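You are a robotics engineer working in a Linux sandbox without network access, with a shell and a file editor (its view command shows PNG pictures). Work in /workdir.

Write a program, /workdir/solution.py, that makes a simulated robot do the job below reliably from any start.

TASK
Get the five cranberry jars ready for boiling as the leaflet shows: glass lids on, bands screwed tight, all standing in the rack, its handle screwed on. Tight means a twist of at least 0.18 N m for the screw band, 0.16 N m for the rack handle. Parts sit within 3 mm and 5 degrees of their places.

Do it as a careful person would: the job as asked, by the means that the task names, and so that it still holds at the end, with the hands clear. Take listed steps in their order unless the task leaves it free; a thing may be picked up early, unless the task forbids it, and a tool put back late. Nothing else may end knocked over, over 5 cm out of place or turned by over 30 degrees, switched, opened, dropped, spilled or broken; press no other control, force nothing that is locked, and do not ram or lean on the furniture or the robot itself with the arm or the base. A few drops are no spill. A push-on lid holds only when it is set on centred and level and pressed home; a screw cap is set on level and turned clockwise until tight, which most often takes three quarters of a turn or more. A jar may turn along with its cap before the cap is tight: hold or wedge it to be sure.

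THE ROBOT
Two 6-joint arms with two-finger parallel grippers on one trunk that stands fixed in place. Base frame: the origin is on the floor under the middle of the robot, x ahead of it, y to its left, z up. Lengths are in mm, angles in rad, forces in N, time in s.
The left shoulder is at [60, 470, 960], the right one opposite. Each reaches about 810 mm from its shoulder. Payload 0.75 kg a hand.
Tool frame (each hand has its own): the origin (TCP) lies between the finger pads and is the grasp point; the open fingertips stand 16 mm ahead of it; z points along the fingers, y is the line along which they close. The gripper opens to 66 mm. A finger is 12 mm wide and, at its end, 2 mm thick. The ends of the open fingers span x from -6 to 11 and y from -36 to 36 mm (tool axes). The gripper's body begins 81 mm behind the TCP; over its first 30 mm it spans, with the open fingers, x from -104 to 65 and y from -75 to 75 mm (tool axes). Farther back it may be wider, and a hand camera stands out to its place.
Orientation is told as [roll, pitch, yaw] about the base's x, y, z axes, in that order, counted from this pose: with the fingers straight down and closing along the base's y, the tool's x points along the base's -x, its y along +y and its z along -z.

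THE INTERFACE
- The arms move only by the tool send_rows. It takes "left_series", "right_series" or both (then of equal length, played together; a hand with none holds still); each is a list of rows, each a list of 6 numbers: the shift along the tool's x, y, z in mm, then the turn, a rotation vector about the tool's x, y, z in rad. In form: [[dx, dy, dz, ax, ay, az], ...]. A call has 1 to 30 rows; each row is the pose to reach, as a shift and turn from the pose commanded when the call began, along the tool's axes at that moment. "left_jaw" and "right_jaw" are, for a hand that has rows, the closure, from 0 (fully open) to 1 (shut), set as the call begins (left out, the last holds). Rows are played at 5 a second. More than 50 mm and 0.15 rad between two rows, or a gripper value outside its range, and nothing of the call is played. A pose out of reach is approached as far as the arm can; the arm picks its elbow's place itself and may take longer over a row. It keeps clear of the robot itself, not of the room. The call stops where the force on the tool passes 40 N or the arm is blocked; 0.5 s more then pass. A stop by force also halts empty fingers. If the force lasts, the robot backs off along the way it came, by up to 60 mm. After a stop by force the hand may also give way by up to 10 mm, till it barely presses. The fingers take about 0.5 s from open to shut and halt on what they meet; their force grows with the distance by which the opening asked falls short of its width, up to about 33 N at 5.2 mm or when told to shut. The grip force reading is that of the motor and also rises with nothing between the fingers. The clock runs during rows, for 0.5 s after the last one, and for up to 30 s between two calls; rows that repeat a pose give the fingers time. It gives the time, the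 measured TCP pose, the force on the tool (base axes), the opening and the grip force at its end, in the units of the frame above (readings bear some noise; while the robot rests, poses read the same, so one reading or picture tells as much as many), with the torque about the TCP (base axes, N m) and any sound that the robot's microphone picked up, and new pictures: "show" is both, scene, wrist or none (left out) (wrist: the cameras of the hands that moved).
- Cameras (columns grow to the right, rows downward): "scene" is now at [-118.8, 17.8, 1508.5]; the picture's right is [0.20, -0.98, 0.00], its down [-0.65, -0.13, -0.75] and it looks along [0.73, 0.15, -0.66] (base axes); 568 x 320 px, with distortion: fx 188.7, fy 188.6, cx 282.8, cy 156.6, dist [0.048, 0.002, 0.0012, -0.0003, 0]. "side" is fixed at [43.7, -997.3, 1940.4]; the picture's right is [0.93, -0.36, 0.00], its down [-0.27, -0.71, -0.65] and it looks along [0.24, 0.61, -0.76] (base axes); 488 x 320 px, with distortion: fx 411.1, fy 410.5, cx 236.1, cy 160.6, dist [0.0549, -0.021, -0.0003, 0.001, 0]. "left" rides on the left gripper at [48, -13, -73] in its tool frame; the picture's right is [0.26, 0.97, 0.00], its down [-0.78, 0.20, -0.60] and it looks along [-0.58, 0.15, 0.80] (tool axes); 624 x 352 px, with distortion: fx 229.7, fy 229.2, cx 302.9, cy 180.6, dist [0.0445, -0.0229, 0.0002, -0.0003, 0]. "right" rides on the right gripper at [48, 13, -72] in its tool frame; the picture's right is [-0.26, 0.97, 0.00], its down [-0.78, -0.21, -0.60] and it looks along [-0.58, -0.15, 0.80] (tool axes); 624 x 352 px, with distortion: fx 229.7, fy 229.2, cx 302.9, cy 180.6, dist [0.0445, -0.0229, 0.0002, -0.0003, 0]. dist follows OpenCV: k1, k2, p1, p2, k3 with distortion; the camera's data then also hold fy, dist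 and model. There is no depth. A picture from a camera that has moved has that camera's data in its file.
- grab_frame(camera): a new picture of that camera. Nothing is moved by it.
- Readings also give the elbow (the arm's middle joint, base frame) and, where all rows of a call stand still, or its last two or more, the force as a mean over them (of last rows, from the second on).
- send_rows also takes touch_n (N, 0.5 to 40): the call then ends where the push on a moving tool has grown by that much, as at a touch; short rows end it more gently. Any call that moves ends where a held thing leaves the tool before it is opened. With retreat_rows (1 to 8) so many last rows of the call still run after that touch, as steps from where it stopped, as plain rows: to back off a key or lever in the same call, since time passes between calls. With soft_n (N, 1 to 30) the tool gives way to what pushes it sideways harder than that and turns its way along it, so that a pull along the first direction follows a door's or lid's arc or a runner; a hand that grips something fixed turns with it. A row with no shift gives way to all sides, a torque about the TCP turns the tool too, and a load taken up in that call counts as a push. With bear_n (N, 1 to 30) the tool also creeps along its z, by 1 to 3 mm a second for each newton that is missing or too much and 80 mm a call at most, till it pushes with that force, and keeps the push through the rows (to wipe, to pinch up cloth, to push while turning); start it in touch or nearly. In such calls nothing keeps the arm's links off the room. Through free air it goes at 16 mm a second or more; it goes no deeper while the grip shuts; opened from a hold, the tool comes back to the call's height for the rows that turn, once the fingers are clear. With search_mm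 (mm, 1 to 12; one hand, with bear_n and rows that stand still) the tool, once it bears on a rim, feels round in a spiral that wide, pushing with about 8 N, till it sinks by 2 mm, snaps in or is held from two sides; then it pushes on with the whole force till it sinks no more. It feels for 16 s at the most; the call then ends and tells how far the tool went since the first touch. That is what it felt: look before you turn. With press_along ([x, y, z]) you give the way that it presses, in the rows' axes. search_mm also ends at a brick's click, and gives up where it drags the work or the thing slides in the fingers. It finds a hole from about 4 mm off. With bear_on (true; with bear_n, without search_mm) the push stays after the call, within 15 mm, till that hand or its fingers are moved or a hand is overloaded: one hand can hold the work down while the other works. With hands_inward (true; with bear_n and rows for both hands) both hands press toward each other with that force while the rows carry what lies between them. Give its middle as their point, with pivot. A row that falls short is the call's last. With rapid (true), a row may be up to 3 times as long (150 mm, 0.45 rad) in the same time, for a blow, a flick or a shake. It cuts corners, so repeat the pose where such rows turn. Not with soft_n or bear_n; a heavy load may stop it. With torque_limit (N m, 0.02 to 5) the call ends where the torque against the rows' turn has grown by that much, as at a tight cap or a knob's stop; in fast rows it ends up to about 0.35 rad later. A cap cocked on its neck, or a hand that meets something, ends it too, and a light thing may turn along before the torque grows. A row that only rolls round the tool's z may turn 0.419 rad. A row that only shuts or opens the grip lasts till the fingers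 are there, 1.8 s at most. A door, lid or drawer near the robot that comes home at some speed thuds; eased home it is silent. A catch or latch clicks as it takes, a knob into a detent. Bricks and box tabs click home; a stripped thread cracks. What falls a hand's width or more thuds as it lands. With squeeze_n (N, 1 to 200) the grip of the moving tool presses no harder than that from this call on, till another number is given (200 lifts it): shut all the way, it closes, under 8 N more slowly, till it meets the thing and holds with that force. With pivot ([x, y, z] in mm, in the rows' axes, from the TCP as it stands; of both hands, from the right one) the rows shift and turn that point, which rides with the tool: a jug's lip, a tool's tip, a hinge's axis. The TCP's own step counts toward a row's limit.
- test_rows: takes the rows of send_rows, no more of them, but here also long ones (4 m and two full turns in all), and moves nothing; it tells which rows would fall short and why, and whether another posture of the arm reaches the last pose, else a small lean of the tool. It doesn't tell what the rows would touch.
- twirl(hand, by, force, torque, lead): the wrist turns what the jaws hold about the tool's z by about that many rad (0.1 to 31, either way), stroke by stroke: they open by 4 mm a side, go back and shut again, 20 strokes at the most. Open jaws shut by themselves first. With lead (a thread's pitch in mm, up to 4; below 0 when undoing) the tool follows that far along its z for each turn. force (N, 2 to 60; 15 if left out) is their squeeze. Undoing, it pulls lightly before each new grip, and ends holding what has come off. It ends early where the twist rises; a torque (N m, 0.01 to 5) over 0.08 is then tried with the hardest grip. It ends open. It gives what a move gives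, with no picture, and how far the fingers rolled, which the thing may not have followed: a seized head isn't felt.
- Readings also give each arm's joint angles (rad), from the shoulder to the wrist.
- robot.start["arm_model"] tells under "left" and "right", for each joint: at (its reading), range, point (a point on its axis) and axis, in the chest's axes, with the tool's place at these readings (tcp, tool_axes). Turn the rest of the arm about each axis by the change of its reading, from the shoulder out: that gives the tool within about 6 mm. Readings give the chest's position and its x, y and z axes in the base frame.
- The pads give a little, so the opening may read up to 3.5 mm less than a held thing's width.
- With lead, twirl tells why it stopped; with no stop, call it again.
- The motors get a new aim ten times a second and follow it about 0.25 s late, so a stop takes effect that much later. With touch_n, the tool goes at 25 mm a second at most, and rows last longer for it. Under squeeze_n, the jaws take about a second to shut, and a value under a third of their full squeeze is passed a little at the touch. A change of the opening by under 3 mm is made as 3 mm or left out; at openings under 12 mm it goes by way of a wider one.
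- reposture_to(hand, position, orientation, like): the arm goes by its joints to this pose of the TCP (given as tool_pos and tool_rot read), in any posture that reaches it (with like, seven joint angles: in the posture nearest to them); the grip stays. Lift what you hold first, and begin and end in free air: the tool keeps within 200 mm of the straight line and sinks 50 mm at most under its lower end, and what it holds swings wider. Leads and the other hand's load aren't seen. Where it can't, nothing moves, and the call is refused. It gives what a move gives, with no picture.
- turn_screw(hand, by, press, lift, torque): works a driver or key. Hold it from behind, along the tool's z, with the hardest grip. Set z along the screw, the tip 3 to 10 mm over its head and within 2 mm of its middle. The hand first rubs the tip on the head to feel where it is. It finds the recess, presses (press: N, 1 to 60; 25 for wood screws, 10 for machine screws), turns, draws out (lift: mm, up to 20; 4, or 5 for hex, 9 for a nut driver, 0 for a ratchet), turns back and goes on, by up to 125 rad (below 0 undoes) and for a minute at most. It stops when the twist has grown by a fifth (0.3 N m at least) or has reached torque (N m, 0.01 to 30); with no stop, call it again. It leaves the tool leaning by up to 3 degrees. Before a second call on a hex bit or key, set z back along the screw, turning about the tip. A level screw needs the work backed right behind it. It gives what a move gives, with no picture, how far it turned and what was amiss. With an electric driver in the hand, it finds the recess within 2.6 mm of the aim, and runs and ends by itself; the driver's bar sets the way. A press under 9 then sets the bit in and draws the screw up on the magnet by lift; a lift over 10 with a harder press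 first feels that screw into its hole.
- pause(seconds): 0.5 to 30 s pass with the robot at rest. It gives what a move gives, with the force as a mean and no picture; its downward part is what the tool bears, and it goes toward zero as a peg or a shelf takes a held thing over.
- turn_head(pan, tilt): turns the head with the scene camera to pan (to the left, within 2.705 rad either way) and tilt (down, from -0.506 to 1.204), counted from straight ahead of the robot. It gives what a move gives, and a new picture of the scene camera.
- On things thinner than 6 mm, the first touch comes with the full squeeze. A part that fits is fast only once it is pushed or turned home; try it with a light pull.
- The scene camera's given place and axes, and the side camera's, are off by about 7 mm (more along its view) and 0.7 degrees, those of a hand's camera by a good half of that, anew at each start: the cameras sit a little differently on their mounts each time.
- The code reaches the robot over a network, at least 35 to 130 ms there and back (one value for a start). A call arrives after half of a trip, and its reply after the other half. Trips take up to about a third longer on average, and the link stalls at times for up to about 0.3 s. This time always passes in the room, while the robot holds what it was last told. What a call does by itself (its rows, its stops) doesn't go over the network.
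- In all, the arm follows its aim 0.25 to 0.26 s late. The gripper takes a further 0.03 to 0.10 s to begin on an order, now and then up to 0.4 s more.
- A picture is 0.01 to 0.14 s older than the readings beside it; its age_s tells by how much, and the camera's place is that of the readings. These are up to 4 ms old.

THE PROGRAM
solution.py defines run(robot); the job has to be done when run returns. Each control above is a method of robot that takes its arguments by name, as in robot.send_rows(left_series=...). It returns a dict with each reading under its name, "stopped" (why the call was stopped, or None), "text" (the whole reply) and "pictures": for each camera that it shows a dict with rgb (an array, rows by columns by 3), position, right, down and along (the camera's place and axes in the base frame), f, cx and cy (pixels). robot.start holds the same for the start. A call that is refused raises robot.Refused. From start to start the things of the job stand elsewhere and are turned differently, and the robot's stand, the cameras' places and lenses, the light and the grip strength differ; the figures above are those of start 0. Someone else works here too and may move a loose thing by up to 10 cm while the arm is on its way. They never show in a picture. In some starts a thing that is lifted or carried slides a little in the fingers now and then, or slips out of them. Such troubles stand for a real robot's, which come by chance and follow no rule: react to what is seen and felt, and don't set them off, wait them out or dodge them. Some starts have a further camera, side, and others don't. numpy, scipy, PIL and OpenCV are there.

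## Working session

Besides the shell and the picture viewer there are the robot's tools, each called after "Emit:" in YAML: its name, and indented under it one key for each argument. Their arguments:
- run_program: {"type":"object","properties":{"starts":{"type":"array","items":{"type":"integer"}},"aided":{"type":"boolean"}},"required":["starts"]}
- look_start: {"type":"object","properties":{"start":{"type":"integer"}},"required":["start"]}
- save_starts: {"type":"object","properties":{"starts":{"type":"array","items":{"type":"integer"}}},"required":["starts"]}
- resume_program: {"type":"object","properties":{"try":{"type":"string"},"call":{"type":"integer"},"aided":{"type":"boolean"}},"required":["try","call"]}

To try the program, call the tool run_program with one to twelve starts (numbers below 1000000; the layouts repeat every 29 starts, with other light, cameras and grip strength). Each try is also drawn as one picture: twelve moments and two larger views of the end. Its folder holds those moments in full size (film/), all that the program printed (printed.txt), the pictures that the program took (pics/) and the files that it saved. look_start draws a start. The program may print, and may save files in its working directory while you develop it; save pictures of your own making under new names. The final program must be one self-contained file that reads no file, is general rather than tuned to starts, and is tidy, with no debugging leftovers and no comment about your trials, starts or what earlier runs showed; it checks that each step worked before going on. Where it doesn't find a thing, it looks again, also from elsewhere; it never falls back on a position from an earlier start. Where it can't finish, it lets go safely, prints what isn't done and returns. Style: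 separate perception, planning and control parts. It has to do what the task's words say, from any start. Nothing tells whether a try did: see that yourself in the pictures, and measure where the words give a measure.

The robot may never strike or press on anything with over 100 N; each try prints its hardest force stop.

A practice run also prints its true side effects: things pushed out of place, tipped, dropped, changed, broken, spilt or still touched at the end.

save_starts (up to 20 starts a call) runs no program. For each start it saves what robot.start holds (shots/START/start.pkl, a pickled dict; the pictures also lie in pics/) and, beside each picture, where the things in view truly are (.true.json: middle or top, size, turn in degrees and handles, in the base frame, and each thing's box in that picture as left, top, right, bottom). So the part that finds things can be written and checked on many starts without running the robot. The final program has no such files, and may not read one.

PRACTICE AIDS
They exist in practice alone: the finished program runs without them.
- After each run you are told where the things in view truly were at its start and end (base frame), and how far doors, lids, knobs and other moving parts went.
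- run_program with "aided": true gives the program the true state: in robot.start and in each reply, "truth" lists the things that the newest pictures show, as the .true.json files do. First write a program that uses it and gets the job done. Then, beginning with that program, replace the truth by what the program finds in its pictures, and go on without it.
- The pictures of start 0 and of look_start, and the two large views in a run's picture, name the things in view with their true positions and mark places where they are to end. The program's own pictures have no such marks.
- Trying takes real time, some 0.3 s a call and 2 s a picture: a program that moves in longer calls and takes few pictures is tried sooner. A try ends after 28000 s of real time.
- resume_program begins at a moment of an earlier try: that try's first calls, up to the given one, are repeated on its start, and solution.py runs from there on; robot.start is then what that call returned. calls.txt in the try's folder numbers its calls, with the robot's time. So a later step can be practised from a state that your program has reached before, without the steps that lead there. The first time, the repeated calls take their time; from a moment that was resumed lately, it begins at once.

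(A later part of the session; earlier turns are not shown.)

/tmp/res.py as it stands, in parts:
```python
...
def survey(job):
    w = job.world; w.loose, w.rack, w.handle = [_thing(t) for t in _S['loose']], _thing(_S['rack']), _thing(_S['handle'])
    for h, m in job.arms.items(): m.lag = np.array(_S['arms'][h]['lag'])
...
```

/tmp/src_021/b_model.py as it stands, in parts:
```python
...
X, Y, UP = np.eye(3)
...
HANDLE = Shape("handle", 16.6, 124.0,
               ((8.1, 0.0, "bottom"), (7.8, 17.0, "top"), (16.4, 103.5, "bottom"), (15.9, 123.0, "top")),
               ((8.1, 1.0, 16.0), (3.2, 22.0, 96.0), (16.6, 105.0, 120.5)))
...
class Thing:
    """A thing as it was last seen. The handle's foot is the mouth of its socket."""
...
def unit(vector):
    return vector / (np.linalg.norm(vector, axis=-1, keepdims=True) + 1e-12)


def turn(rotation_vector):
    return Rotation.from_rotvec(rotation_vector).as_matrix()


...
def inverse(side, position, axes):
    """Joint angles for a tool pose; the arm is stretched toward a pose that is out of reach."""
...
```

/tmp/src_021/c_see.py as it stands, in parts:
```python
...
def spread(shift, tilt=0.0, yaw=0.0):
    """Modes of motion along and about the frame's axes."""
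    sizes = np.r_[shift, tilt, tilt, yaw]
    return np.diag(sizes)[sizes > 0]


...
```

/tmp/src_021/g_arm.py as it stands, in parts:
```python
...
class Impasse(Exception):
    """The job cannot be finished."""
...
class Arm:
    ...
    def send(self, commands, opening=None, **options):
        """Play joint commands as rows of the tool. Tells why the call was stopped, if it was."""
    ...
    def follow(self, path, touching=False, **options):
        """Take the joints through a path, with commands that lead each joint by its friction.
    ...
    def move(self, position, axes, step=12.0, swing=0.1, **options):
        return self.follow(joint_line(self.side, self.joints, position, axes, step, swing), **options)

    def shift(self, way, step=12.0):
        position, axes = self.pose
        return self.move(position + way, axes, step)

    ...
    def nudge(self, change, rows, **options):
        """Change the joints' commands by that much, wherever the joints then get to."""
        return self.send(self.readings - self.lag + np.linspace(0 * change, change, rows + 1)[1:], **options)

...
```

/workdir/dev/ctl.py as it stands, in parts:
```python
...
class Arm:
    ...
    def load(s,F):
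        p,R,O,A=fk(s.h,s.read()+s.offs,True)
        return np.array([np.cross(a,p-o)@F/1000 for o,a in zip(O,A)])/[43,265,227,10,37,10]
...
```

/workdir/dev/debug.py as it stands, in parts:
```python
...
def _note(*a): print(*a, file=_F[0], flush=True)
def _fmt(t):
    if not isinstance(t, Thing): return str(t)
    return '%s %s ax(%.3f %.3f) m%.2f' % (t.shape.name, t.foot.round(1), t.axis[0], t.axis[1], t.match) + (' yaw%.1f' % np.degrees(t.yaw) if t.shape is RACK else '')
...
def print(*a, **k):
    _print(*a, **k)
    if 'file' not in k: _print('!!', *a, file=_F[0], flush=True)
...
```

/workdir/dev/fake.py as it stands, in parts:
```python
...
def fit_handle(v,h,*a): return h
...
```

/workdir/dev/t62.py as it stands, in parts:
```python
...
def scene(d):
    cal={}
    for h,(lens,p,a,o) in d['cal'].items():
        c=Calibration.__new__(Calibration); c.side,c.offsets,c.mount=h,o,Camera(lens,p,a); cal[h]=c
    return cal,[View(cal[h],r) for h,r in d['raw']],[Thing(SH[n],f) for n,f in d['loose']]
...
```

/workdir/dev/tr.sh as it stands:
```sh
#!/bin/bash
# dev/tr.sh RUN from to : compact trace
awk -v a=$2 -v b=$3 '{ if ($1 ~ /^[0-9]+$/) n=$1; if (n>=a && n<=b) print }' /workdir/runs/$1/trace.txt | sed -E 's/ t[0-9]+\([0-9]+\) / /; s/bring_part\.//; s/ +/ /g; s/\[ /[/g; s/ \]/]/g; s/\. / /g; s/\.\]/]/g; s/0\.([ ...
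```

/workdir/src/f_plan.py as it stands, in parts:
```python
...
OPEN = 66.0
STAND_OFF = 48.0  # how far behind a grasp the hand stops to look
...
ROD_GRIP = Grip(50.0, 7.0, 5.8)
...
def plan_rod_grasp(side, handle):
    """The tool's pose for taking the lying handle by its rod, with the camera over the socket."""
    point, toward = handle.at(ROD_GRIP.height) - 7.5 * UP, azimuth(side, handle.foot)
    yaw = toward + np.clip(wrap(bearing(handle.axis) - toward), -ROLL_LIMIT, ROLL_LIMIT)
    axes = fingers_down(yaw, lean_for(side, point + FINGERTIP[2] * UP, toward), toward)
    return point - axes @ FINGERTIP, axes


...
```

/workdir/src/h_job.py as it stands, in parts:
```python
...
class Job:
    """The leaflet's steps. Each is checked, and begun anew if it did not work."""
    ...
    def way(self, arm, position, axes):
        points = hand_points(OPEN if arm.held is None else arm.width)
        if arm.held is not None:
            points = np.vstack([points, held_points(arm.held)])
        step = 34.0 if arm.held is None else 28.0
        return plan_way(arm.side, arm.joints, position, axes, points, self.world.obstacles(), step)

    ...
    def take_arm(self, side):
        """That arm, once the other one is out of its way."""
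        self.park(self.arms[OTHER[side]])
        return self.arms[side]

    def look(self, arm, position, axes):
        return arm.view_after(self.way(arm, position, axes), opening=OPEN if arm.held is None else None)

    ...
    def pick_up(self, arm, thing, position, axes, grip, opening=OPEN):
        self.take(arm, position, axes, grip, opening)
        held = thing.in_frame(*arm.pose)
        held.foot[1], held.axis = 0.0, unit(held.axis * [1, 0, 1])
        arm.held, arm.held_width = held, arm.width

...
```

View /workdir/view/a.png

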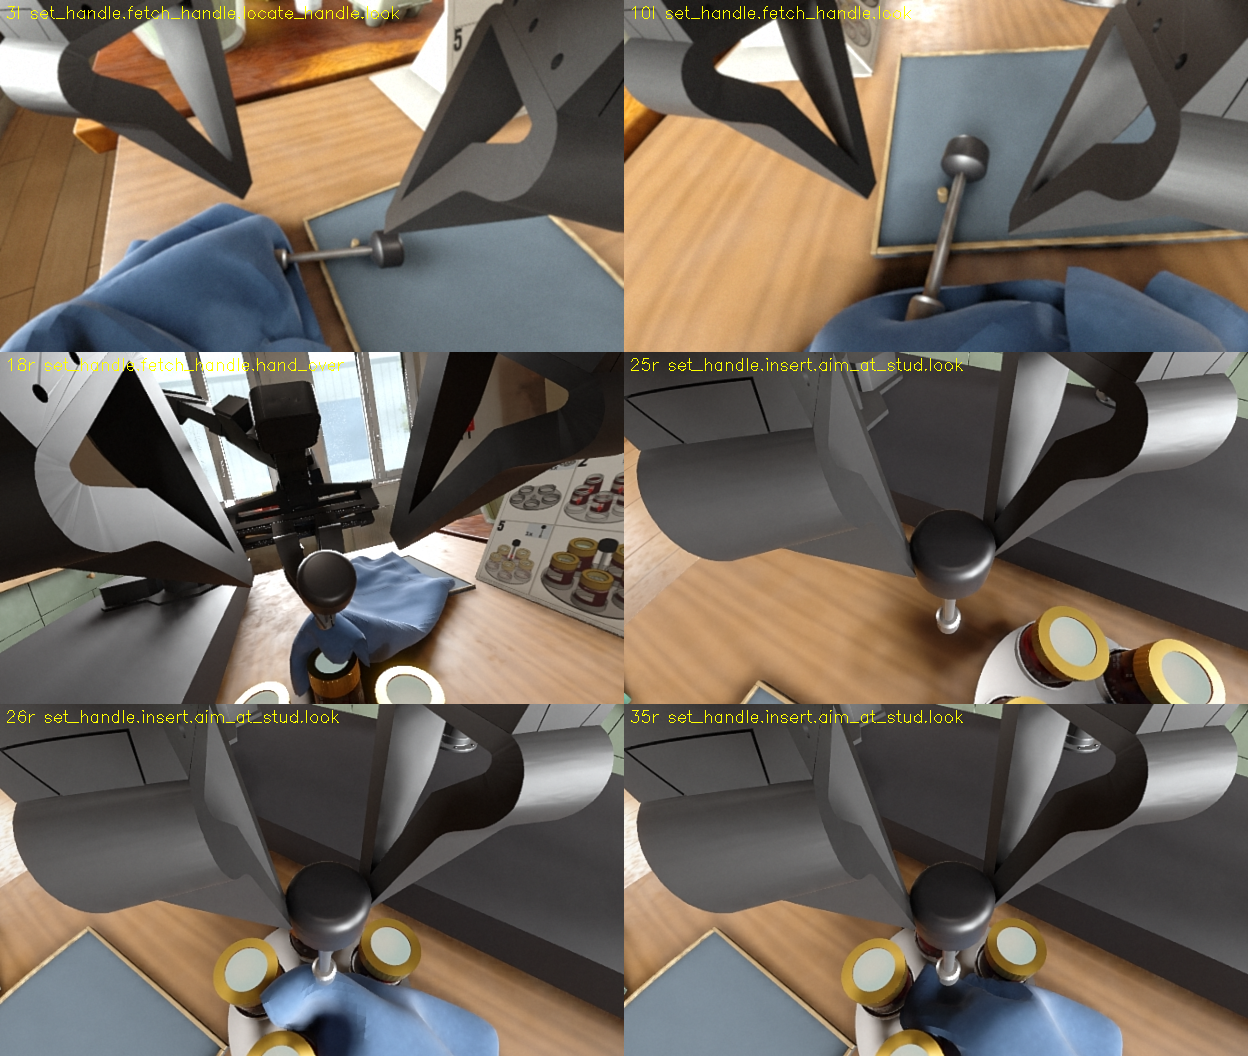

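```bash
cd /workdir
ls shots | tr '\n' ' '; ls shots/0 shots/0/pics; python3 - <<'E'
import json,glob
d=json.load(open(glob.glob('/workdir/shots/0/pics/*scene.true.json')[0]))
print(type(d), d.keys() if isinstance(d,dict) else len(d))
th=d if isinstance(d,list) else d.get('things',d)
for t in (th if isinstance(th,list) else th.items()):
    print(str(t)[:260])
E
```

```text
0 1 10 11 12 13 14 15 16 17 18 19 2 20 21 22 23 24 25 26 27 28 29 3 30 31 32 33 34 35 36 37 38 39 4 5 6 7 8 9 shots/0:
pics
start.pkl

shots/0/pics:
000_left.json
000_left.png
000_left.true.json
000_right.json
000_right.png
000_right.true.json
000_scene.json
000_scene.png
000_scene.true.json
000_side.json
000_side.png
000_side.true.json
<class 'dict'> dict_keys(['time_s', 'things'])
{'name': 'preserving rack', 'centre': [563.0, 94.0, 756.0], 'size': [208.0, 208.0, 22.0], 'yaw': -86.0, 'tilt': 0, 'foot_top_z': [745.0, 767.0], 'box': [277, 161, 316, 192]}
{'name': 'cranberry jar', 'centre': [623.0, 375.0, 785.0], 'size': [54.0, 54.0, 68.0], 'yaw': -90.0, 'tilt': 0, 'foot_top_z': [751.0, 819.0]}
{'name': 'glass sealing lid', 'centre': [623.0, -89.0, 757.0], 'size': [49.0, 49.0, 13.0], 'yaw': -90.0, 'tilt': 0, 'foot_top_z': [751.0, 764.0], 'box': [327, 168, 337, 175]}
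{'name': 'cranberry jar', 'centre': [623.0, 289.0, 785.0], 'size': [54.0, 54.0, 68.0], 'yaw': -90.0, 'tilt': 0, 'foot_top_z': [751.0, 819.0], 'box': [259, 153, 269, 166]}
{'name': 'glass sealing lid', 'centre': [623.0, -175.0, 757.0], 'size': [49.0, 49.0, 13.0], 'yaw': -90.0, 'tilt': 0, 'foot_top_z': [751.0, 764.0], 'box': [344, 170, 354, 177]}
{'name': 'cranberry jar', 'centre': [535.0, 461.0, 785.0], 'size': [54.0, 54.0, 68.0], 'yaw': -90.0, 'tilt': 0, 'foot_top_z': [751.0, 819.0], 'box': [222, 157, 234, 173]}
{'name': 'glass sealing lid', 'centre': [623.0, -261.0, 757.0], 'size': [49.0, 49.0, 13.0], 'yaw': -90.0, 'tilt': 0, 'foot_top_z': [751.0, 764.0], 'box': [361, 173, 371, 180]}
{'name': 'cranberry jar', 'centre': [535.0, 375.0, 785.0], 'size': [54.0, 54.0, 68.0], 'yaw': -90.0, 'tilt': 0, 'foot_top_z': [751.0, 819.0], 'box': [238, 160, 250, 175]}
{'name': 'glass sealing lid', 'centre': [547.0, -131.0, 757.0], 'size': [49.0, 49.0, 13.0], 'yaw': -156.0, 'tilt': 0, 'foot_top_z': [751.0, 764.0], 'box': [335, 180, 346, 188]}
{'name': 'cranberry jar', 'centre': [535.0, 289.0, 785.0], 'size': [54.0, 54.0, 68.0], 'yaw': -90.0, 'tilt': 0, 'foot_top_z': [751.0, 819.0], 'box': [253, 162, 265, 177]}
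{'name': 'glass sealing lid', 'centre': [517.0, -243.0, 757.0], 'size': [49.0, 49.0, 13.0], 'yaw': 75.0, 'tilt': 0, 'foot_top_z': [751.0, 764.0], 'box': [359, 188, 370, 197]}
{'name': 'screw band', 'centre': [435.0, 423.0, 761.0], 'size': [56.0, 56.0, 20.0], 'yaw': 35.0, 'tilt': 0, 'foot_top_z': [751.0, 770.0], 'box': [222, 178, 234, 189]}
{'name': 'screw band', 'centre': [447.0, 289.0, 761.0], 'size': [56.0, 56.0, 20.0], 'yaw': -90.0, 'tilt': 0, 'foot_top_z': [751.0, 770.0], 'box': [249, 180, 261, 192]}
{'name': 'screw band', 'centre': [447.0, -89.0, 761.0], 'size': [56.0, 56.0, 20.0], 'yaw': -90.0, 'tilt': 0, 'foot_top_z': [751.0, 770.0], 'box': [325, 192, 339, 204]}
{'name': 'screw band', 'centre': [447.0, -175.0, 761.0], 'size': [56.0, 56.0, 20.0], 'yaw': -90.0, 'tilt': 0, 'foot_top_z': [751.0, 770.0], 'box': [344, 195, 358, 208]}
{'name': 'screw band', 'centre': [447.0, -261.0, 761.0], 'size': [56.0, 56.0, 20.0], 'yaw': -90.0, 'tilt': 0, 'foot_top_z': [751.0, 770.0], 'box': [364, 198, 378, 212]}
```

```bash
cd /workdir; cat dev/resume.py dev/debug.py dev/build.sh; cat runs/022_start87/printed.txt | head -30
```

```text
"""dev/resume.py RUN idx : builds a practice solution.py that goes on from that STEP of the run (resume_program call=idx)"""
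import sys,pickle,os
S=pickle.load(open(f'/workdir/runs/{sys.argv[1]}/states.pkl','rb'))[int(sys.argv[2])]
open('/tmp/res.py','w').write('_S = '+repr(S)+'''
def _thing(p): return None if p is None else Thing({s.name: s for s in (JAR, LID, BAND, RACK, HANDLE)}[p[0]], np.array(p[1]), np.array(p[2]), p[3], tuple(p[4]))
def _ci(c, side, start):
    a = _S['arms'][side]; c.side, c.offsets, c.mount = side, np.array(a['o']), Camera(tuple(np.array(x) for x in a['lens']), np.array(a['p']), np.array(a['R']))
Calibration.__init__ = _ci
def survey(job):
    w = job.world; w.loose, w.rack, w.handle = [_thing(t) for t in _S['loose']], _thing(_S['rack']), _thing(_S['handle'])
    for h, m in job.arms.items(): m.lag = np.array(_S['arms'][h]['lag'])
def draw_rack(job): pass
Job.survey, Job.draw_rack = survey, draw_rack
''')
os.system('/workdir/dev/build.sh d /tmp/res.py')


# ---------------------------------------------------------------- practice logging only
import pickle as _pk, sys as _sys, time as _tm, traceback as _tb
np.set_printoptions(suppress=True, precision=1, linewidth=250)
_LOG, _F, _T0 = [], [None], _tm.time()
def _note(*a): print(*a, file=_F[0], flush=True)
def _fmt(t):
    if not isinstance(t, Thing): return str(t)
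    return '%s %s ax(%.3f %.3f) m%.2f' % (t.shape.name, t.foot.round(1), t.axis[0], t.axis[1], t.match) + (' yaw%.1f' % np.degrees(t.yaw) if t.shape is RACK else '')
def _stack():
    f, n = _sys._getframe(2), []
    while f is not None and f.f_code.co_name != 'run':
        if f.f_code.co_name not in ('send', 'follow', 'attempt', 'work', '<lambda>', 'nudge', 'view_after', 'wrapped', '<listcomp>', 'logged'): n.append(f.f_code.co_name)
        f = f.f_back
    return '.'.join(n[::-1])
class _Spy:
    def __init__(s, r): s.r, s.start, s.Refused = r, r.start, r.Refused; _LOG.append(('start', {}, r.start))
    def send_rows(s, **kw):
        tag = _stack()
        try: rep = s.r.send_rows(**kw)
        except s.Refused as e: _note('REFUSED', tag, e); raise
        _LOG.append((tag, kw, rep)); return rep
def _wrap(owner, name, show):
    fn = getattr(owner, name) if owner is not None else globals()[name]
    def wrapped(*a, **k):
        r = fn(*a, **k); show(r, *a, **k); return r
    setattr(owner, name, wrapped) if owner is not None else globals().__setitem__(name, wrapped)
_send = Arm.send
def logged(s, commands, opening=None, **o):
    n = len(_LOG)
    try: return _send(s, commands, opening, **o)
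    finally:
        if len(_LOG) > n:
            p, R = s.pose; st = s.state; h = s.side
            _note('%d %s t%.0f(%.0f) %s n%d' % (len(_LOG) - 1, h[0], st['clock'], _tm.time() - _T0, _LOG[-1][0], len(commands)), 'tip', p + R @ FINGERTIP, 'z(%.3f %.3f) q6 %.2f' % (R[0, 2], R[1, 2], s.readings[5]),
                  'F', np.array(st[h + '_wrist_force']).round(), 'Tz', st[h + '_wrist_torque'][2], 'w', s.width, 'PIC' if o.get('show') else '', 'STOP ' + st['stopped'] if st['stopped'] else '')
Arm.send = logged
def _truth(t, view=None):
    tr = _LOG[-1][2].get('truth')
    if not tr or t is None or t.shape is HANDLE: return ''
    c = [x for x in tr if x['name'].endswith(t.shape.name)]
    if not c: return ''
    x = min(c, key=lambda x: gap(x['centre'], t.foot)); return '| true %s tilt %s' % (x['centre'], x['tilt'])
_wrap(World, 'survey', lambda r, w, v: _note('  SURVEY', [(s, (c.offsets * 1000).round()) for s, c in {x.calibration.side: x.calibration for x in v}.items()], *['\n    ' + _fmt(t) for t in w.loose + [w.rack, w.handle]]))
_wrap(World, 'measure', lambda r, w, v, t: _note('    measure', _fmt(r), _truth(r)))
_wrap(World, 'follow_rack', lambda r, w, *a: _note('    rack', r, _fmt(w.rack), _truth(w.rack)))
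_wrap(World, 'measure_part', lambda r, w, v, well, stage, *a: _note('    part', well, _fmt(r), 'rel', None if r is None else r.foot - w.rack.part(well, stage).foot, _truth(r)))
_wrap(World, 'seek_handle', lambda r, *a: _note('    handle', _fmt(r)))
_wrap(None, 'measure_held', lambda r, v, h: _note('    held', _fmt(h), '->', _fmt(r), _truth(r.from_frame(*v[-1].tool)), 'est', r.from_frame(*v[-1].tool).at(r.shape.height / 2)))
_wrap(None, 'calibrate_mount', lambda r, c, v: _note('    mount', c.side, c.mount.position, round(r, 2)))
_wrap(Arm, 'lower', lambda r, s, l, t, *a, **k: _note('    lower off', s.point(l) - t))
_wrap(Arm, 'stroke', lambda r, *a: _note('    stroke', r))
_wrap(Arm, 'wrench', lambda r, *a: _note('    wrench', r))
_STATES, _attempt = {}, Job.attempt
def _plain(t): return None if t is None else (t.shape.name, t.foot.tolist(), t.axis.tolist(), float(t.yaw), t.stages)
def attempt(job, step, *a):
    w = job.world; _note('STEP', len(_LOG) - 1, step.__name__, *[getattr(x, 'side', x) for x in a])
    _STATES[len(_LOG) - 1] = dict(loose=[_plain(t) for t in w.loose], rack=_plain(w.rack), handle=_plain(w.handle), arms={h: dict(lens=[x.tolist() for x in m.calibration.mount.lens],
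        p=m.calibration.mount.position.tolist(), R=m.calibration.mount.axes.tolist(), o=m.calibration.offsets.tolist(), lag=m.lag.tolist()) for h, m in job.arms.items()})
    return _attempt(job, step, *a)
Job.attempt = attempt
_run, _print = run, print
def print(*a, **k):
    _print(*a, **k)
    if 'file' not in k: _print('!!', *a, file=_F[0], flush=True)
def run(robot):
    _F[0] = open(type(robot).__dict__.get('trace', 'trace.txt'), 'w')
    try: _run(_Spy(robot))
    except Exception: _note(_tb.format_exc()); raise
    finally:
        if 'trace' not in type(robot).__dict__: _pk.dump(_LOG, open('log.pkl', 'wb')); _pk.dump(_STATES, open('states.pkl', 'wb'))
#!/bin/sh
# dev/build.sh        -> final solution.py ;  dev/build.sh d [extra.py] -> with practice logging
cd /workdir
if [ "$1" = d ]; then cat src/*.py dev/debug.py $2 > solution.py; else cat src/*.py > solution.py; fi
python3 -c "import ast;ast.parse(open('solution.py').read())" && wc -l solution.py
Once more, as the handle is not where it was
Once more, as the handle does not sink in
Once more, as the handle does not sink in
Once more, as the handle does not sink in
Once more, as the handle slipped out of the fingers
Once more, as the handle was not found
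Once more, as the handle was not found
Once more, as the handle was not found
Once more, as the handle was not found
Once more, as the handle was not found
Stopping, as the handle was not found
Not done: 1 handle to screw on
```

```bash
cd /workdir; python3 - <<'E'
import json,glob
for s in range(29):
    seen={}
    for f in glob.glob(f'/workdir/shots/{s}/pics/*.true.json'):
        for t in json.load(open(f))['things']:
            n=t['name']
            if not any(k in n for k in ('jar','lid','band')): seen[n]=t
    h=[t for n,t in seen.items() if 'handle' in n]
    c=[(n,t['centre'],t['size']) for n,t in seen.items() if 'handle' not in n and 'rack' not in n and 'tray' not in n and 'leaflet' not in n and t['centre'][2]<900 and 200<t['centre'][0]<760 and abs(t['centre'][1])<900]
    print(s,[(t['centre'],t['size'],t['yaw'],t['tilt']) for t in h], c)
E
```

```text
0 [] []
1 [] []
2 [] []
3 [] []
4 [] []
5 [] []
6 [] []
7 [] []
8 [] []
9 [] []
10 [] []
11 [] []
12 [] []
13 [] []
14 [] []
15 [] []
16 [] []
17 [] []
18 [] []
19 [] []
20 [] []
21 [] []
22 [] []
23 [] []
24 [] []
25 [] []
26 [] []
27 [] []
28 [] []
```

```bash
cd /workdir; python3 - <<'E'
import json,glob,numpy as np,cv2
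tiles=[]
for s in range(29):
    f=f'/workdir/shots/{s}/pics/000_scene'
    im=cv2.imread(f+'.png'); c=json.load(open(f+'.json'))
    p=np.array([620,500,755.])-np.array(c['position'])
    z=p@c['along']; u=c['cx']+c.get('f',c.get('fx'))*(p@c['right'])/z; v=c['cy']+c.get('f',c.get('fx'))*(p@c['down'])/z
    u,v=int(u),int(v)
    im=cv2.copyMakeBorder(im,60,60,60,60,0)
    t=cv2.resize(im[v+60-24:v+60+24,u+60-40:u+60+32],None,fx=3.4,fy=3.4,interpolation=cv2.INTER_CUBIC)
    cv2.putText(t,str(s),(2,14),0,.5,(0,255,255),1); tiles.append(t)
tiles.append(tiles[0]*0)
cv2.imwrite('view/a.png',np.vstack([np.hstack(tiles[i:i+6]) for i in range(0,30,6)]))
E
```

```text
(no output)
```

View /workdir/view/a.png

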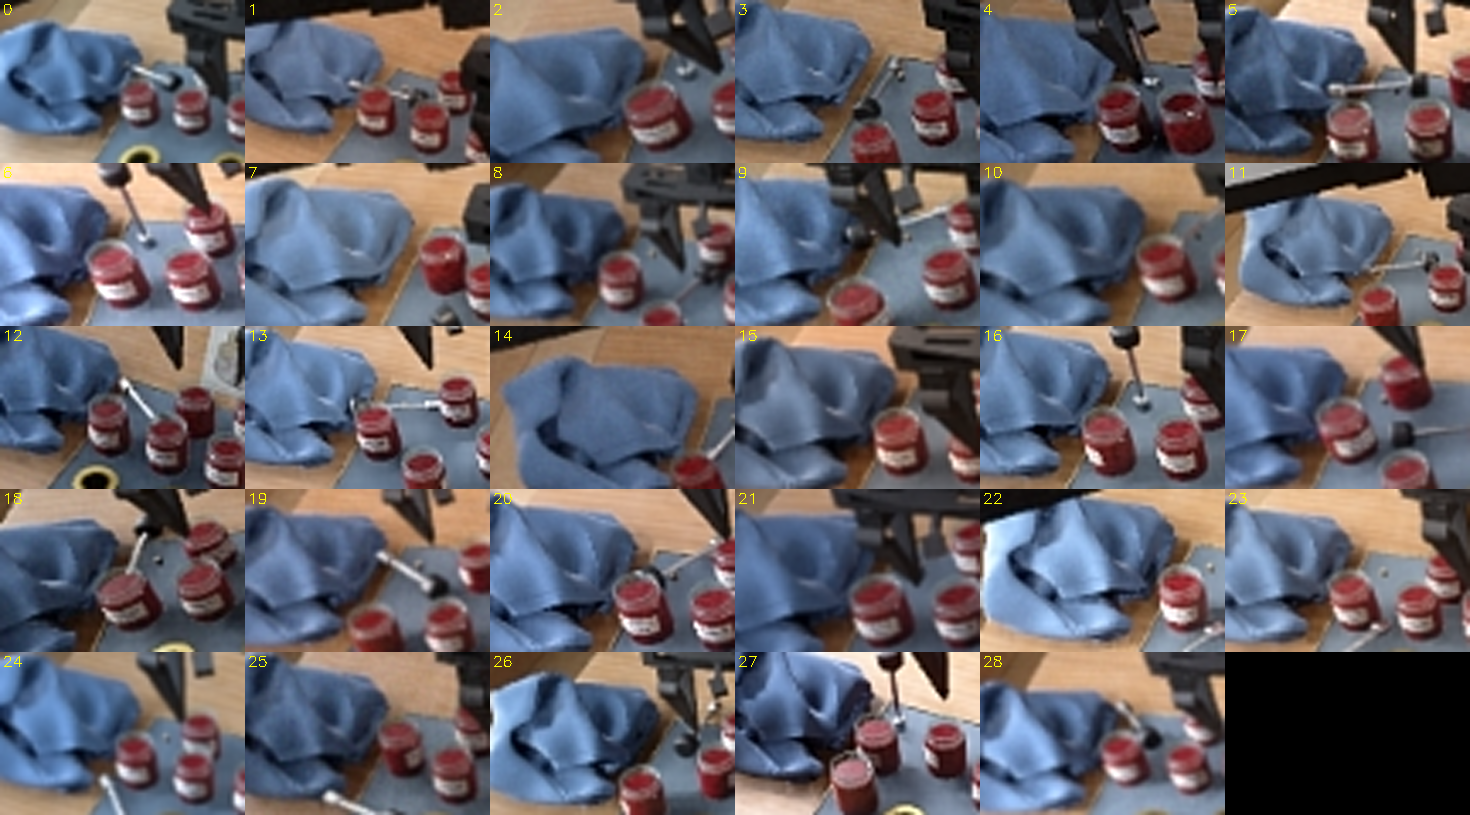

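```bash
cd /workdir; python3 dev/resume.py 021_start87 401 >/dev/null; cp /tmp/res.py /tmp/res87.py; cat > /tmp/x1.py <<'E'

def work(job):
    job.survey()
    r = job.arms['left'].robot.r
    arm = job.take_arm('left')
    handle = Thing(HANDLE, np.array([641.6, 546.5, 764.0]), unit(np.array([-.302, -.953, 0.02])))
    position, axes = plan_rod_grasp('left', handle)
    r.turn_head(pan=0.65, tilt=0.75)
    view = job.look(arm, position - STAND_OFF * axes[:, 2], axes)
    h2 = fit_handle([view], handle, spread([3.0, 3.0, 1.0], 0.012, 0.04)); _note('fit', _fmt(h2))
    handle = h2 or handle
    job.pick_up(arm, handle, *plan_rod_grasp('left', handle), ROD_GRIP, 32.0)
    def pic(n=1): arm.nudge(np.zeros(6), n, show='both')
    pic()
    arm.shift(30 * handle.axis + 45 * UP, step=8.0); pic()
    pic(30)
    position, axes = arm.pose
    # twist about the rod
    for a in (0.5, -0.5, 0.0):
        arm.move(position, turn(a * handle.axis) @ axes, swing=0.13)
    pic()
    # socket down
    across = unit(np.cross(handle.axis, UP))
    tilted = turn(0.7 * across) @ axes
    arm.move(position + 50 * UP, tilted, swing=0.13); pic()
    pic(30)
    p2, t2 = arm.pose
    ax = t2 @ arm.held.axis
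    for a in (0.6, -0.6, 0.0):
        arm.move(p2, turn(a * ax) @ t2, swing=0.13)
    pic()
    arm.shift(50 * UP); pic()
    pic(30)
    raise Impasse('end of test')
Job.work = work
Job.leave = lambda job: None
E
cat /tmp/res87.py /tmp/x1.py > /tmp/x.py; dev/build.sh d /tmp/x.py; grep -n "^class Thing" -A28 src/b_model.py | head -50
```

```text
1890 solution.py
42:class Thing:
43-    """A thing as it was last seen. The handle's foot is the mouth of its socket."""
44-    shape: Shape
45-    foot: np.ndarray
46-    axis: np.ndarray = field(default_factory=UP.copy)
47-    yaw: float = 0.0
48-    stages: tuple = (EMPTY,) * 5  # of the rack's wells
49-    match: float = 0.0  # the share of its outline that the pictures confirmed
50-
51-    def at(self, height):
52-        return self.foot + height * self.axis
53-
54-    def part(self, well, stage=None):
55-        """Of the rack: the uppermost part in a well, now or at a given stage."""
56-        shape, height = STAGES[self.stages[well] if stage is None else stage]
57-        out = heading(self.yaw + 0.4 * np.pi * well)
58-        return Thing(shape, self.at(height) + WELL_CIRCLE * (out - self.axis * (out @ self.axis)), self.axis)
59-
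60-    def jars(self, but=None):
61-        """Of the rack: the jars that stand in it."""
62-        return [self.part(well, FILLED) for well in range(5) if self.stages[well] != EMPTY and well != but]
63-
64-    def in_frame(self, position, axes):
65-        return replace(self, foot=(self.foot - position) @ axes, axis=self.axis @ axes)
66-
67-    def from_frame(self, position, axes):
68-        return replace(self, foot=position + axes @ self.foot, axis=axes @ self.axis)
69-
70-
```

Emit:
resume_program:
  try: "021_start87"
  call: 401

```text
start 87: the program ran to its end; ended at 797 s after 25 calls; force stops 0; side effects: pj handle is still touched; picture: runs/023_start87/film.png
truly, at the start (base frame, mm): preserving rack middle [563.0, 93.0, 756.0], turned -86.0 degrees; cranberry jar middle [623.0, 375.0, 785.0], turned -90.0 degrees; glass sealing lid middle [623.0, -89.0, 757.0], turned -90.0 degrees; cranberry jar middle [623.0, 289.0, 785.0], turned -90.0 degrees; glass sealing lid middle [623.0, -175.0, 757.0], turned -90.0 degrees; cranberry jar middle [535.0, 461.0, 785.0], turned -90.0 degrees; glass sealing lid middle [623.0, -261.0, 757.0], turned -90.0 degrees; cranberry jar middle [535.0, 375.0, 785.0], turned -90.0 degrees; glass sealing lid middle [547.0, -131.0, 757.0], turned -156.0 degrees; cranberry jar middle [535.0, 289.0, 785.0], turned -90.0 degrees; glass sealing lid middle [517.0, -243.0, 757.0], turned 75.0 degrees; screw band middle [435.0, 423.0, 761.0], turned 34.0 degrees; screw band middle [447.0, 289.0, 761.0], turned -90.0 degrees; screw band middle [447.0, -89.0, 761.0], turned -90.0 degrees; screw band middle [447.0, -175.0, 761.0], turned -90.0 degrees; screw band middle [447.0, -261.0, 761.0], turned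 -90.0 degrees
truly, at the end (base frame, mm): preserving rack middle [314.0, 10.0, 756.0], turned -85.0 degrees; cranberry jar middle [385.0, 14.0, 783.0], turned -167.0 degrees; glass sealing lid middle [252.0, 47.0, 817.0], turned 121.0 degrees; cranberry jar middle [341.0, -56.0, 783.0], turned 99.0 degrees; glass sealing lid middle [384.0, 14.0, 817.0], turned -145.0 degrees; cranberry jar middle [330.0, 78.0, 783.0], turned 95.0 degrees; glass sealing lid middle [329.0, 77.0, 817.0], turned 163.0 degrees; cranberry jar middle [252.0, 48.0, 783.0], turned 130.0 degrees; glass sealing lid middle [259.0, -39.0, 817.0], turned -146.0 degrees; cranberry jar middle [260.0, -38.0, 783.0], turned -141.0 degrees; glass sealing lid middle [341.0, -56.0, 817.0], turned -40.0 degrees; screw band middle [385.0, 14.0, 816.0], turned -123.0 degrees; screw band middle [330.0, 78.0, 816.0], turned -3.0 degrees; screw band middle [260.0, -38.0, 816.0], turned 176.0 degrees; screw band middle [341.0, -56.0, 816.0], turned 47.0 degrees; screw band middle [252.0, 48.0, 816.0], turned 110.0 degrees
Stopping, as end of test
Not done: 1 handle to screw on
```

```bash
cd /workdir; sh dev/tr.sh 023_start87 0 40 | cut -c1-200; ls runs/023_start87/pics/*.png | xargs -n1 basename | tr '\n' ' '; python3 - <<'E'
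import glob,cv2,numpy as np
fs=sorted(glob.glob('/workdir/runs/023_start87/pics/*_scene.png'))
T=[]
for f in fs[1:]:
    a=cv2.imread(f); l=cv2.imread(f.replace('scene','left'))
    if l is None: continue
    a=cv2.resize(a[70:230,180:380],None,fx=1.6,fy=1.6,interpolation=cv2.INTER_CUBIC); l=cv2.resize(l[96:,160:480],None,fx=1,fy=1)
    t=np.hstack([a,l]); cv2.putText(t,f[-13:-10],(2,14),0,.5,(0,255,255),1); T.append(t)
while len(T)%2: T.append(T[0]*0)
cv2.imwrite('/workdir/view/a.png',np.vstack([np.hstack(T[i:i+2]) for i in range(0,len(T),2)]))
E
```

```text
1 r take_arm.park [322.6 -232.2 929.4] z(.006 .008) F [4 4 -1] Tz .04 w 65.3 
2 r take_arm.park [285.8 -439.1 1002.2] z(-.009 .002) F [-0 -0 -2] Tz .05 w 65.3 
3 l look [630 495.9 810.5] z(.009 -.003) F [-9 -1 0] Tz 0.0 w 65.7 PIC 
fit handle [640.6 545.1 763.5] ax(-.303 -.953) m.70
4 l pick_up.take.move [627.2 496.6 764.7] z(.002 -.004) F [2 0 1] Tz -.03 w 31.7 
5 l pick_up.take.lower [625.1 497.5 757.2] z(-.005 .000) F [-1 -0 2] Tz .06 w 31.7 
 lower off [-0.4 0 0.2]
6 l pick_up.take.grip [624.6 497.6 756.7] z(-.008 -.000) F [-2 -0 3] Tz -.03 w 5.0 
7 l pic [624.6 497.6 756.7] z(-.008 -.000) F [-2 0 3] Tz -.04 w 5.0 PIC 
8 l shift.move [615.6 471.3 802.6] z(-.007 .000) F [10 -0 -2] Tz -.05 w 5.0 
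9 l pic [615.2 471.2 802.6] z(-.009 .001) F [10 0 -3] Tz -.08 w 5.0 PIC 
10 l pic [614.8 470.8 803.8] z(-.009 .001) F [5 0 -3] Tz -.05 w 5.0 PIC 
11 l move [620.9 466.4 804.3] z(.445 -.143) F [6 0 -4] Tz .05 w 5.0 
12 l move [561.1 476 805.1] z(-.448 .140) F [-7 1 0] Tz -.05 w 5.0 
13 l move [613.5 469.7 803.6] z(-.018 .004) F [10 1 -3] Tz -.02 w 5.0 
14 l pic [614.1 469.8 803.2] z(-.013 .004) F [10 -1 -2] Tz -.02 w 5.0 PIC 
15 l move [599.6 460.5 851] z(-.204 -.608) F [-9 -2 -1] Tz .06 w 5.0 
16 l pic [599.6 460.6 851] z(-.204 -.608) F [-7 -2 -0] Tz 0.1 w 5.0 PIC 
17 l pic [599.8 460.9 850.9] z(-.204 -.608) F [-5 -1 -1] Tz .04 w 5.0 PIC 
18 l move [607.2 460 851.4] z(.373 -.635) F [7 2 -4] Tz 0.0 w 5.0 
19 l move [522.7 454 849.5] z(-.599 -.438) F [1 -0 1] Tz -.01 w 5.0 
20 l move [603.6 461.5 856.5] z(-.168 -.628) F [11 3 -2] Tz -.08 w 5.0 
21 l pic [603.1 461.5 855.8] z(-.169 -.628) F [12 2 -4] Tz -.06 w 5.0 PIC 
22 l shift.move [599.9 459.9 908.7] z(-.157 -.633) F [-1 -1 -3] Tz -.03 w 5.0 
23 l pic [599.9 460 908.9] z(-.157 -.632) F [3 0 -2] Tz -.02 w 5.0 PIC 
24 l pic [600 460.5 910.5] z(-.154 -.632) F [3 0 -2] Tz 0.0 w 5.0 PIC 
!! Stopping, as end of test
!! Not done: 1 handle to screw on
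452_right.png 455_scene.png 456_left.png 460_left.png 460_scene.png 462_left.png 462_scene.png 463_left.png 463_scene.png 467_left.png 467_scene.png 469_left.png 469_scene.png 470_left.png 470_scene.png 474_left.png 474_scene.png 476_left.png 476_scene.png 477_left.png 477_scene.png 
```

View /workdir/view/a.png

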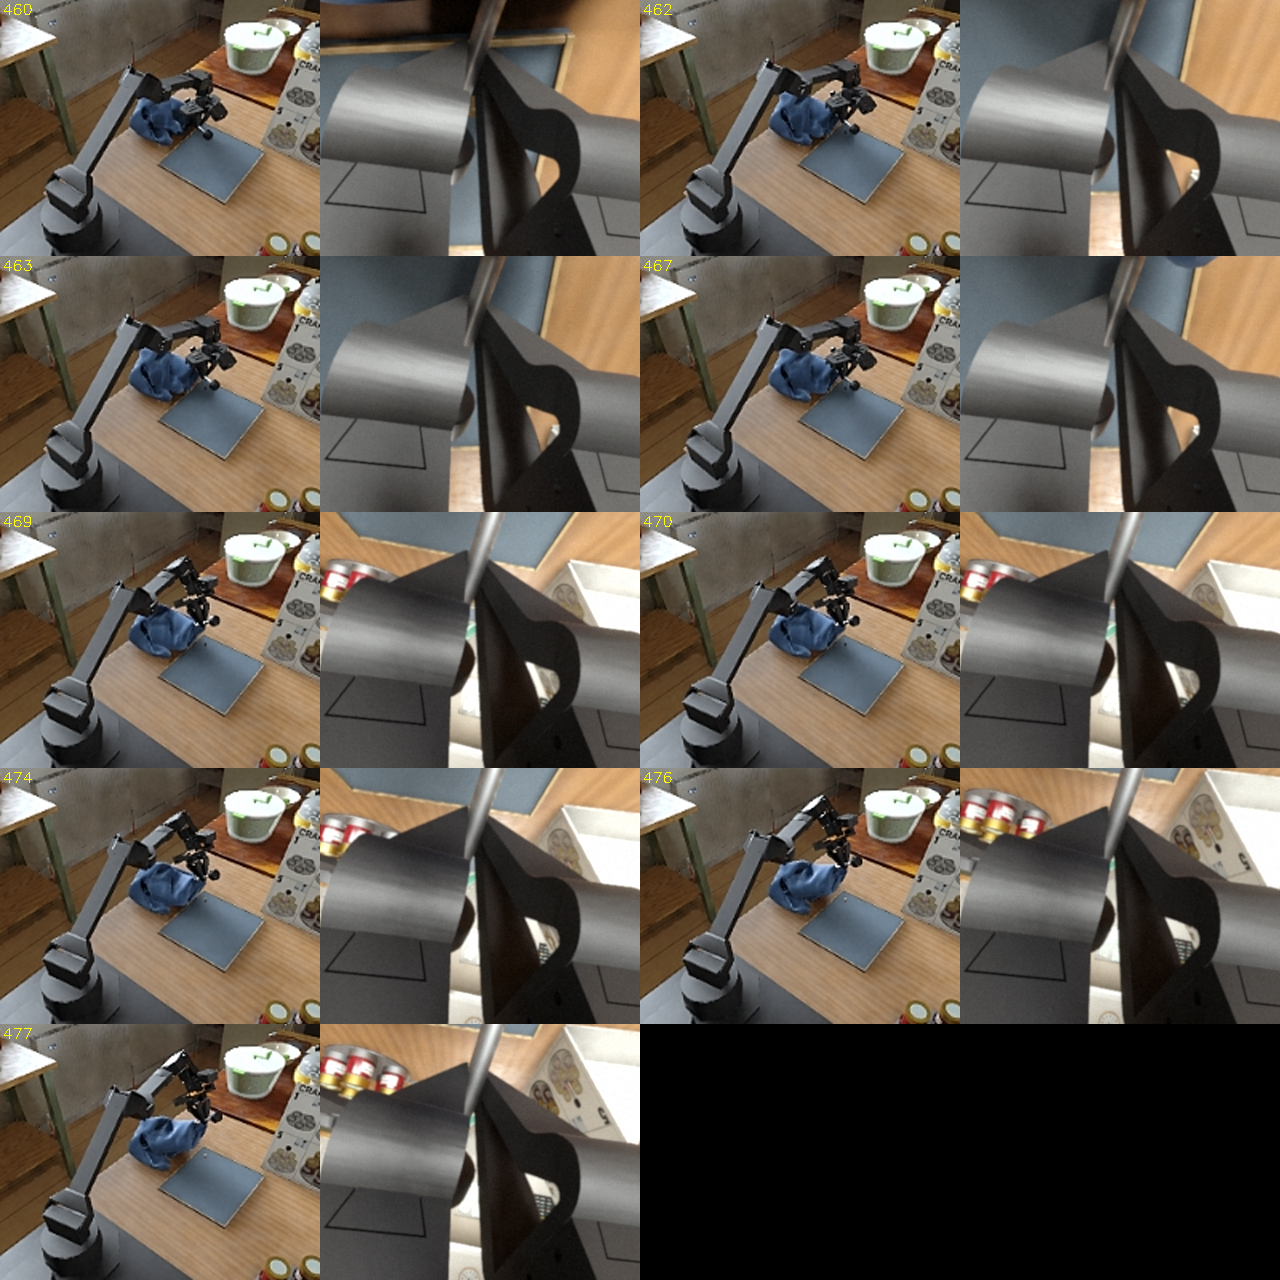

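```bash
cd /workdir; ls runs/023_start87/film; python3 - <<'E'
import glob,cv2,numpy as np
T=[]
for n in (460,462,463,467,469,470,474,476,477):
    l=cv2.imread(f'/workdir/runs/023_start87/pics/{n}_left.png')
    t=cv2.resize(l[:120,230:440],None,fx=2,fy=2,interpolation=cv2.INTER_CUBIC); cv2.putText(t,str(n),(2,14),0,.5,(0,255,255),1); T.append(t)
cv2.imwrite('/workdir/view/a.png',np.vstack([np.hstack(T[i:i+3]) for i in range(0,len(T),3)]))
E
```

```text
00_733s.png
01_746s.png
02_756s.png
03_758s.png
04_765s.png
05_771s.png
06_774s.png
07_781s.png
08_788s.png
09_790s.png
10_797s.png
11_797s.png
```

View /workdir/view/a.png

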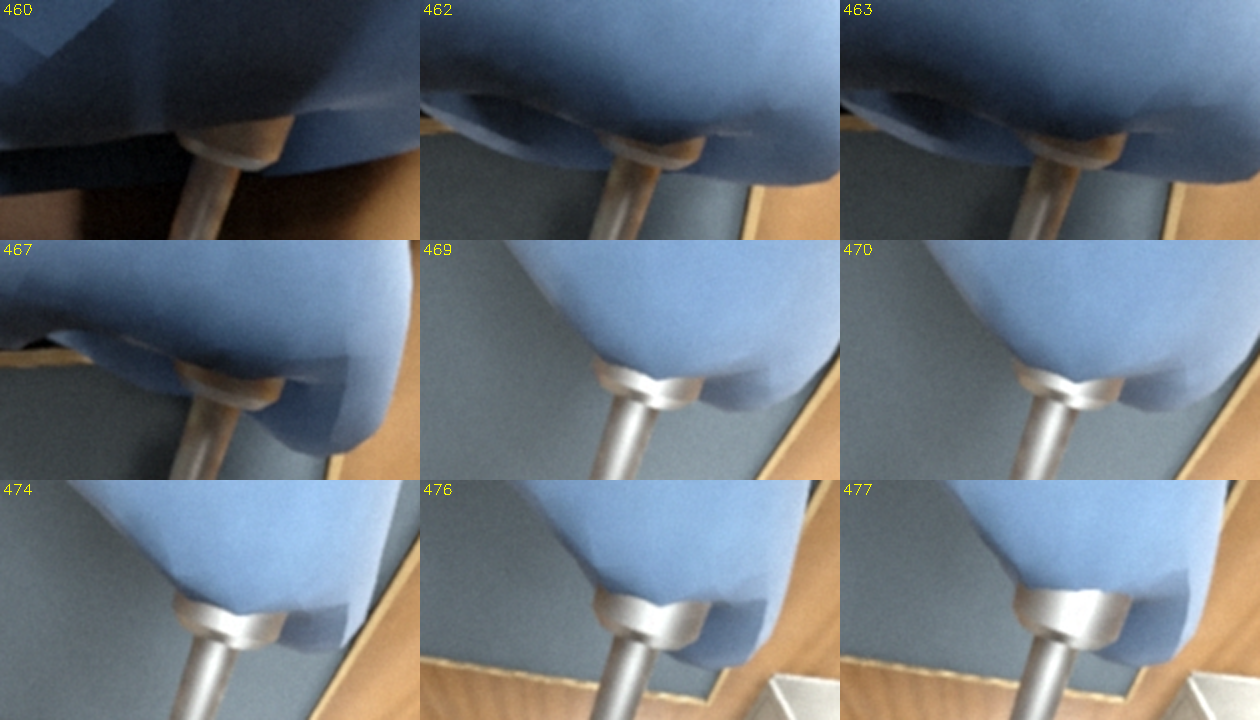

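```bash
cd /workdir; cat > /tmp/x1.py <<'E'

def work(job):
    job.survey()
    r = job.arms['left'].robot.r
    arm = job.take_arm('left')
    handle = Thing(HANDLE, np.array([640.6, 545.1, 763.5]), unit(np.array([-.303, -.953, 0.02])))
    position, axes = plan_rod_grasp('left', handle)
    r.turn_head(pan=0.65, tilt=0.75)
    arm.follow(job.way(arm, position - STAND_OFF * axes[:, 2], axes), opening=OPEN)
    job.pick_up(arm, handle, *plan_rod_grasp('left', handle), ROD_GRIP, 32.0)
    def pic(n=1): arm.nudge(np.zeros(6), n, show='both')
    arm.shift(20 * handle.axis + 45 * UP, step=8.0)
    position, axes = arm.pose
    across = unit(np.cross(handle.axis, UP))
    tilted = turn(0.8 * across) @ axes
    arm.move(position + 90 * UP - 15 * handle.axis, tilted, swing=0.13); pic()
    for k in range(4):
        p2, t2 = arm.pose
        change = inverse('left', p2 + 44 * UP, t2) - inverse('left', p2, t2)
        base = arm.readings - arm.lag
        rows = [base + change * (i % 2 == 0) for i in range(20)]
        arm.send(rows + rows[-1:], show='both')
    pic(30)
    arm.shift(100 * handle.axis); pic()
    raise Impasse('end of test')
Job.work = work
Job.leave = lambda job: None
E
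cat /tmp/res87.py /tmp/x1.py > /tmp/x.py; dev/build.sh d /tmp/x.py; cat > dev/cl.py <<'E'
import glob,cv2,numpy as np,sys
T=[]
for f in sorted(glob.glob(f'/workdir/runs/{sys.argv[1]}/pics/*_scene.png')):
    a=cv2.imread(f); l=cv2.imread(f.replace('scene','left'))
    if l is None: continue
    a=cv2.resize(a[100:210,200:330],(260,220),interpolation=cv2.INTER_CUBIC); l=cv2.resize(l[:138,230:440],(336,220),interpolation=cv2.INTER_CUBIC)
    t=np.hstack([a,l]); cv2.putText(t,f[-13:-10],(2,14),0,.5,(0,255,255),1); T.append(t)
while len(T)%2: T.append(T[0]*0)
cv2.imwrite('/workdir/view/a.png',np.vstack([np.hstack(T[i:i+2]) for i in range(0,len(T),2)]))
E
```

```text
1881 solution.py
```

Emit:
resume_program:
  try: "021_start87"
  call: 401

```text
start 87: the program ran to its end; ended at 789 s after 17 calls; force stops 0; side effects: pj handle is still touched; picture: runs/024_start87/film.png
truly, at the start (base frame, mm): preserving rack middle [563.0, 93.0, 756.0], turned -86.0 degrees; cranberry jar middle [623.0, 375.0, 785.0], turned -90.0 degrees; glass sealing lid middle [623.0, -89.0, 757.0], turned -90.0 degrees; cranberry jar middle [623.0, 289.0, 785.0], turned -90.0 degrees; glass sealing lid middle [623.0, -175.0, 757.0], turned -90.0 degrees; cranberry jar middle [535.0, 461.0, 785.0], turned -90.0 degrees; glass sealing lid middle [623.0, -261.0, 757.0], turned -90.0 degrees; cranberry jar middle [535.0, 375.0, 785.0], turned -90.0 degrees; glass sealing lid middle [547.0, -131.0, 757.0], turned -156.0 degrees; cranberry jar middle [535.0, 289.0, 785.0], turned -90.0 degrees; glass sealing lid middle [517.0, -243.0, 757.0], turned 75.0 degrees; screw band middle [435.0, 423.0, 761.0], turned 34.0 degrees; screw band middle [447.0, 289.0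, 761.0], turned -90.0 degrees; screw band middle [447.0, -89.0, 761.0], turned -90.0 degrees; screw band middle [447.0, -175.0, 761.0], turned -90.0 degrees; screw band middle [447.0, -261.0, 761.0], turned -90.0 degrees
truly, at the end (base frame, mm): preserving rack middle [314.0, 10.0, 756.0], turned -85.0 degrees; cranberry jar middle [385.0, 14.0, 783.0], turned -167.0 degrees; glass sealing lid middle [252.0, 47.0, 817.0], turned 121.0 degrees; cranberry jar middle [341.0, -56.0, 783.0], turned 99.0 degrees; glass sealing lid middle [384.0, 14.0, 817.0], turned -145.0 degrees; cranberry jar middle [330.0, 78.0, 783.0], turned 95.0 degrees; glass sealing lid middle [329.0, 77.0, 817.0], turned 163.0 degrees; cranberry jar middle [252.0, 48.0, 783.0], turned 130.0 degrees; glass sealing lid middle [259.0, -39.0, 817.0], turned -146.0 degrees; cranberry jar middle [260.0, -38.0, 783.0], turned -141.0 degrees; glass sealing lid middle [341.0, -56.0, 817.0], turned -40.0 degrees; screw band middle [385.0, 14.0, 816.0], turned -123.0 degrees; screw band middle [330.0, 78.0, 816.0], turned -3.0 degrees; screw band middle [260.0, -38.0, 816.0], turned 176.0 degrees; screw band middle [341.0, -56.0, 816.0], turned 47.0 degrees; screw band middle [252.0, 48.0, 816.0], turned 110.0 degrees
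Stopping, as end of test
Not done: 1 handle to screw on
```

```bash
cd /workdir; sh dev/tr.sh 024_start87 0 40 | cut -c1-200 | tail -14; python3 dev/cl.py 024_start87
```

```text
 lower off [-1.5 -0 -0.6]
6 l pick_up.take.grip [624.5 497.6 756.3] z(-.010 -.001) F [-4 -0 4] Tz .01 w 5.0 
7 l shift.move [619.1 481.1 802.1] z(-.012 -.000) F [10 1 -3] Tz -.05 w 5.0 
8 l move [585.4 475.2 883.9] z(-.225 -.676) F [-5 -2 -1] Tz .03 w 5.0 
9 l pic [584.5 475.1 884.5] z(-.228 -.678) F [-10 -2 -1] Tz -.01 w 5.0 PIC 
10 l [586.5 475.5 886.1] z(-.222 -.680) F [4 1 -1] Tz 0.0 w 5.0 PIC 
11 l [584.9 475 879.5] z(-.232 -.683) F [10 2 -2] Tz -.01 w 5.0 PIC 
12 l [584.7 475 878.2] z(-.236 -.683) F [10 3 -2] Tz 0.0 w 5.0 PIC 
13 l [583.9 475.2 874.4] z(-.240 -.684) F [11 3 -3] Tz .03 w 5.0 PIC 
14 l pic [583.8 475 875.4] z(-.238 -.684) F [8 3 -3] Tz -.01 w 5.0 PIC 
15 l shift.move [553.2 381.2 880.2] z(-.239 -.685) F [8 2 -3] Tz -.01 w 5.0 
16 l pic [552.9 381.1 880.2] z(-.238 -.685) F [10 1 -2] Tz -.02 w 4.6 PIC 
!! Stopping, as end of test
!! Not done: 1 handle to screw on[ WARN:0@0.010] global loadsave.cpp:275 findDecoder imread_('/workdir/runs/024_start87/pics/455_left.png'): can't open/read file: check file path/integrity
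```

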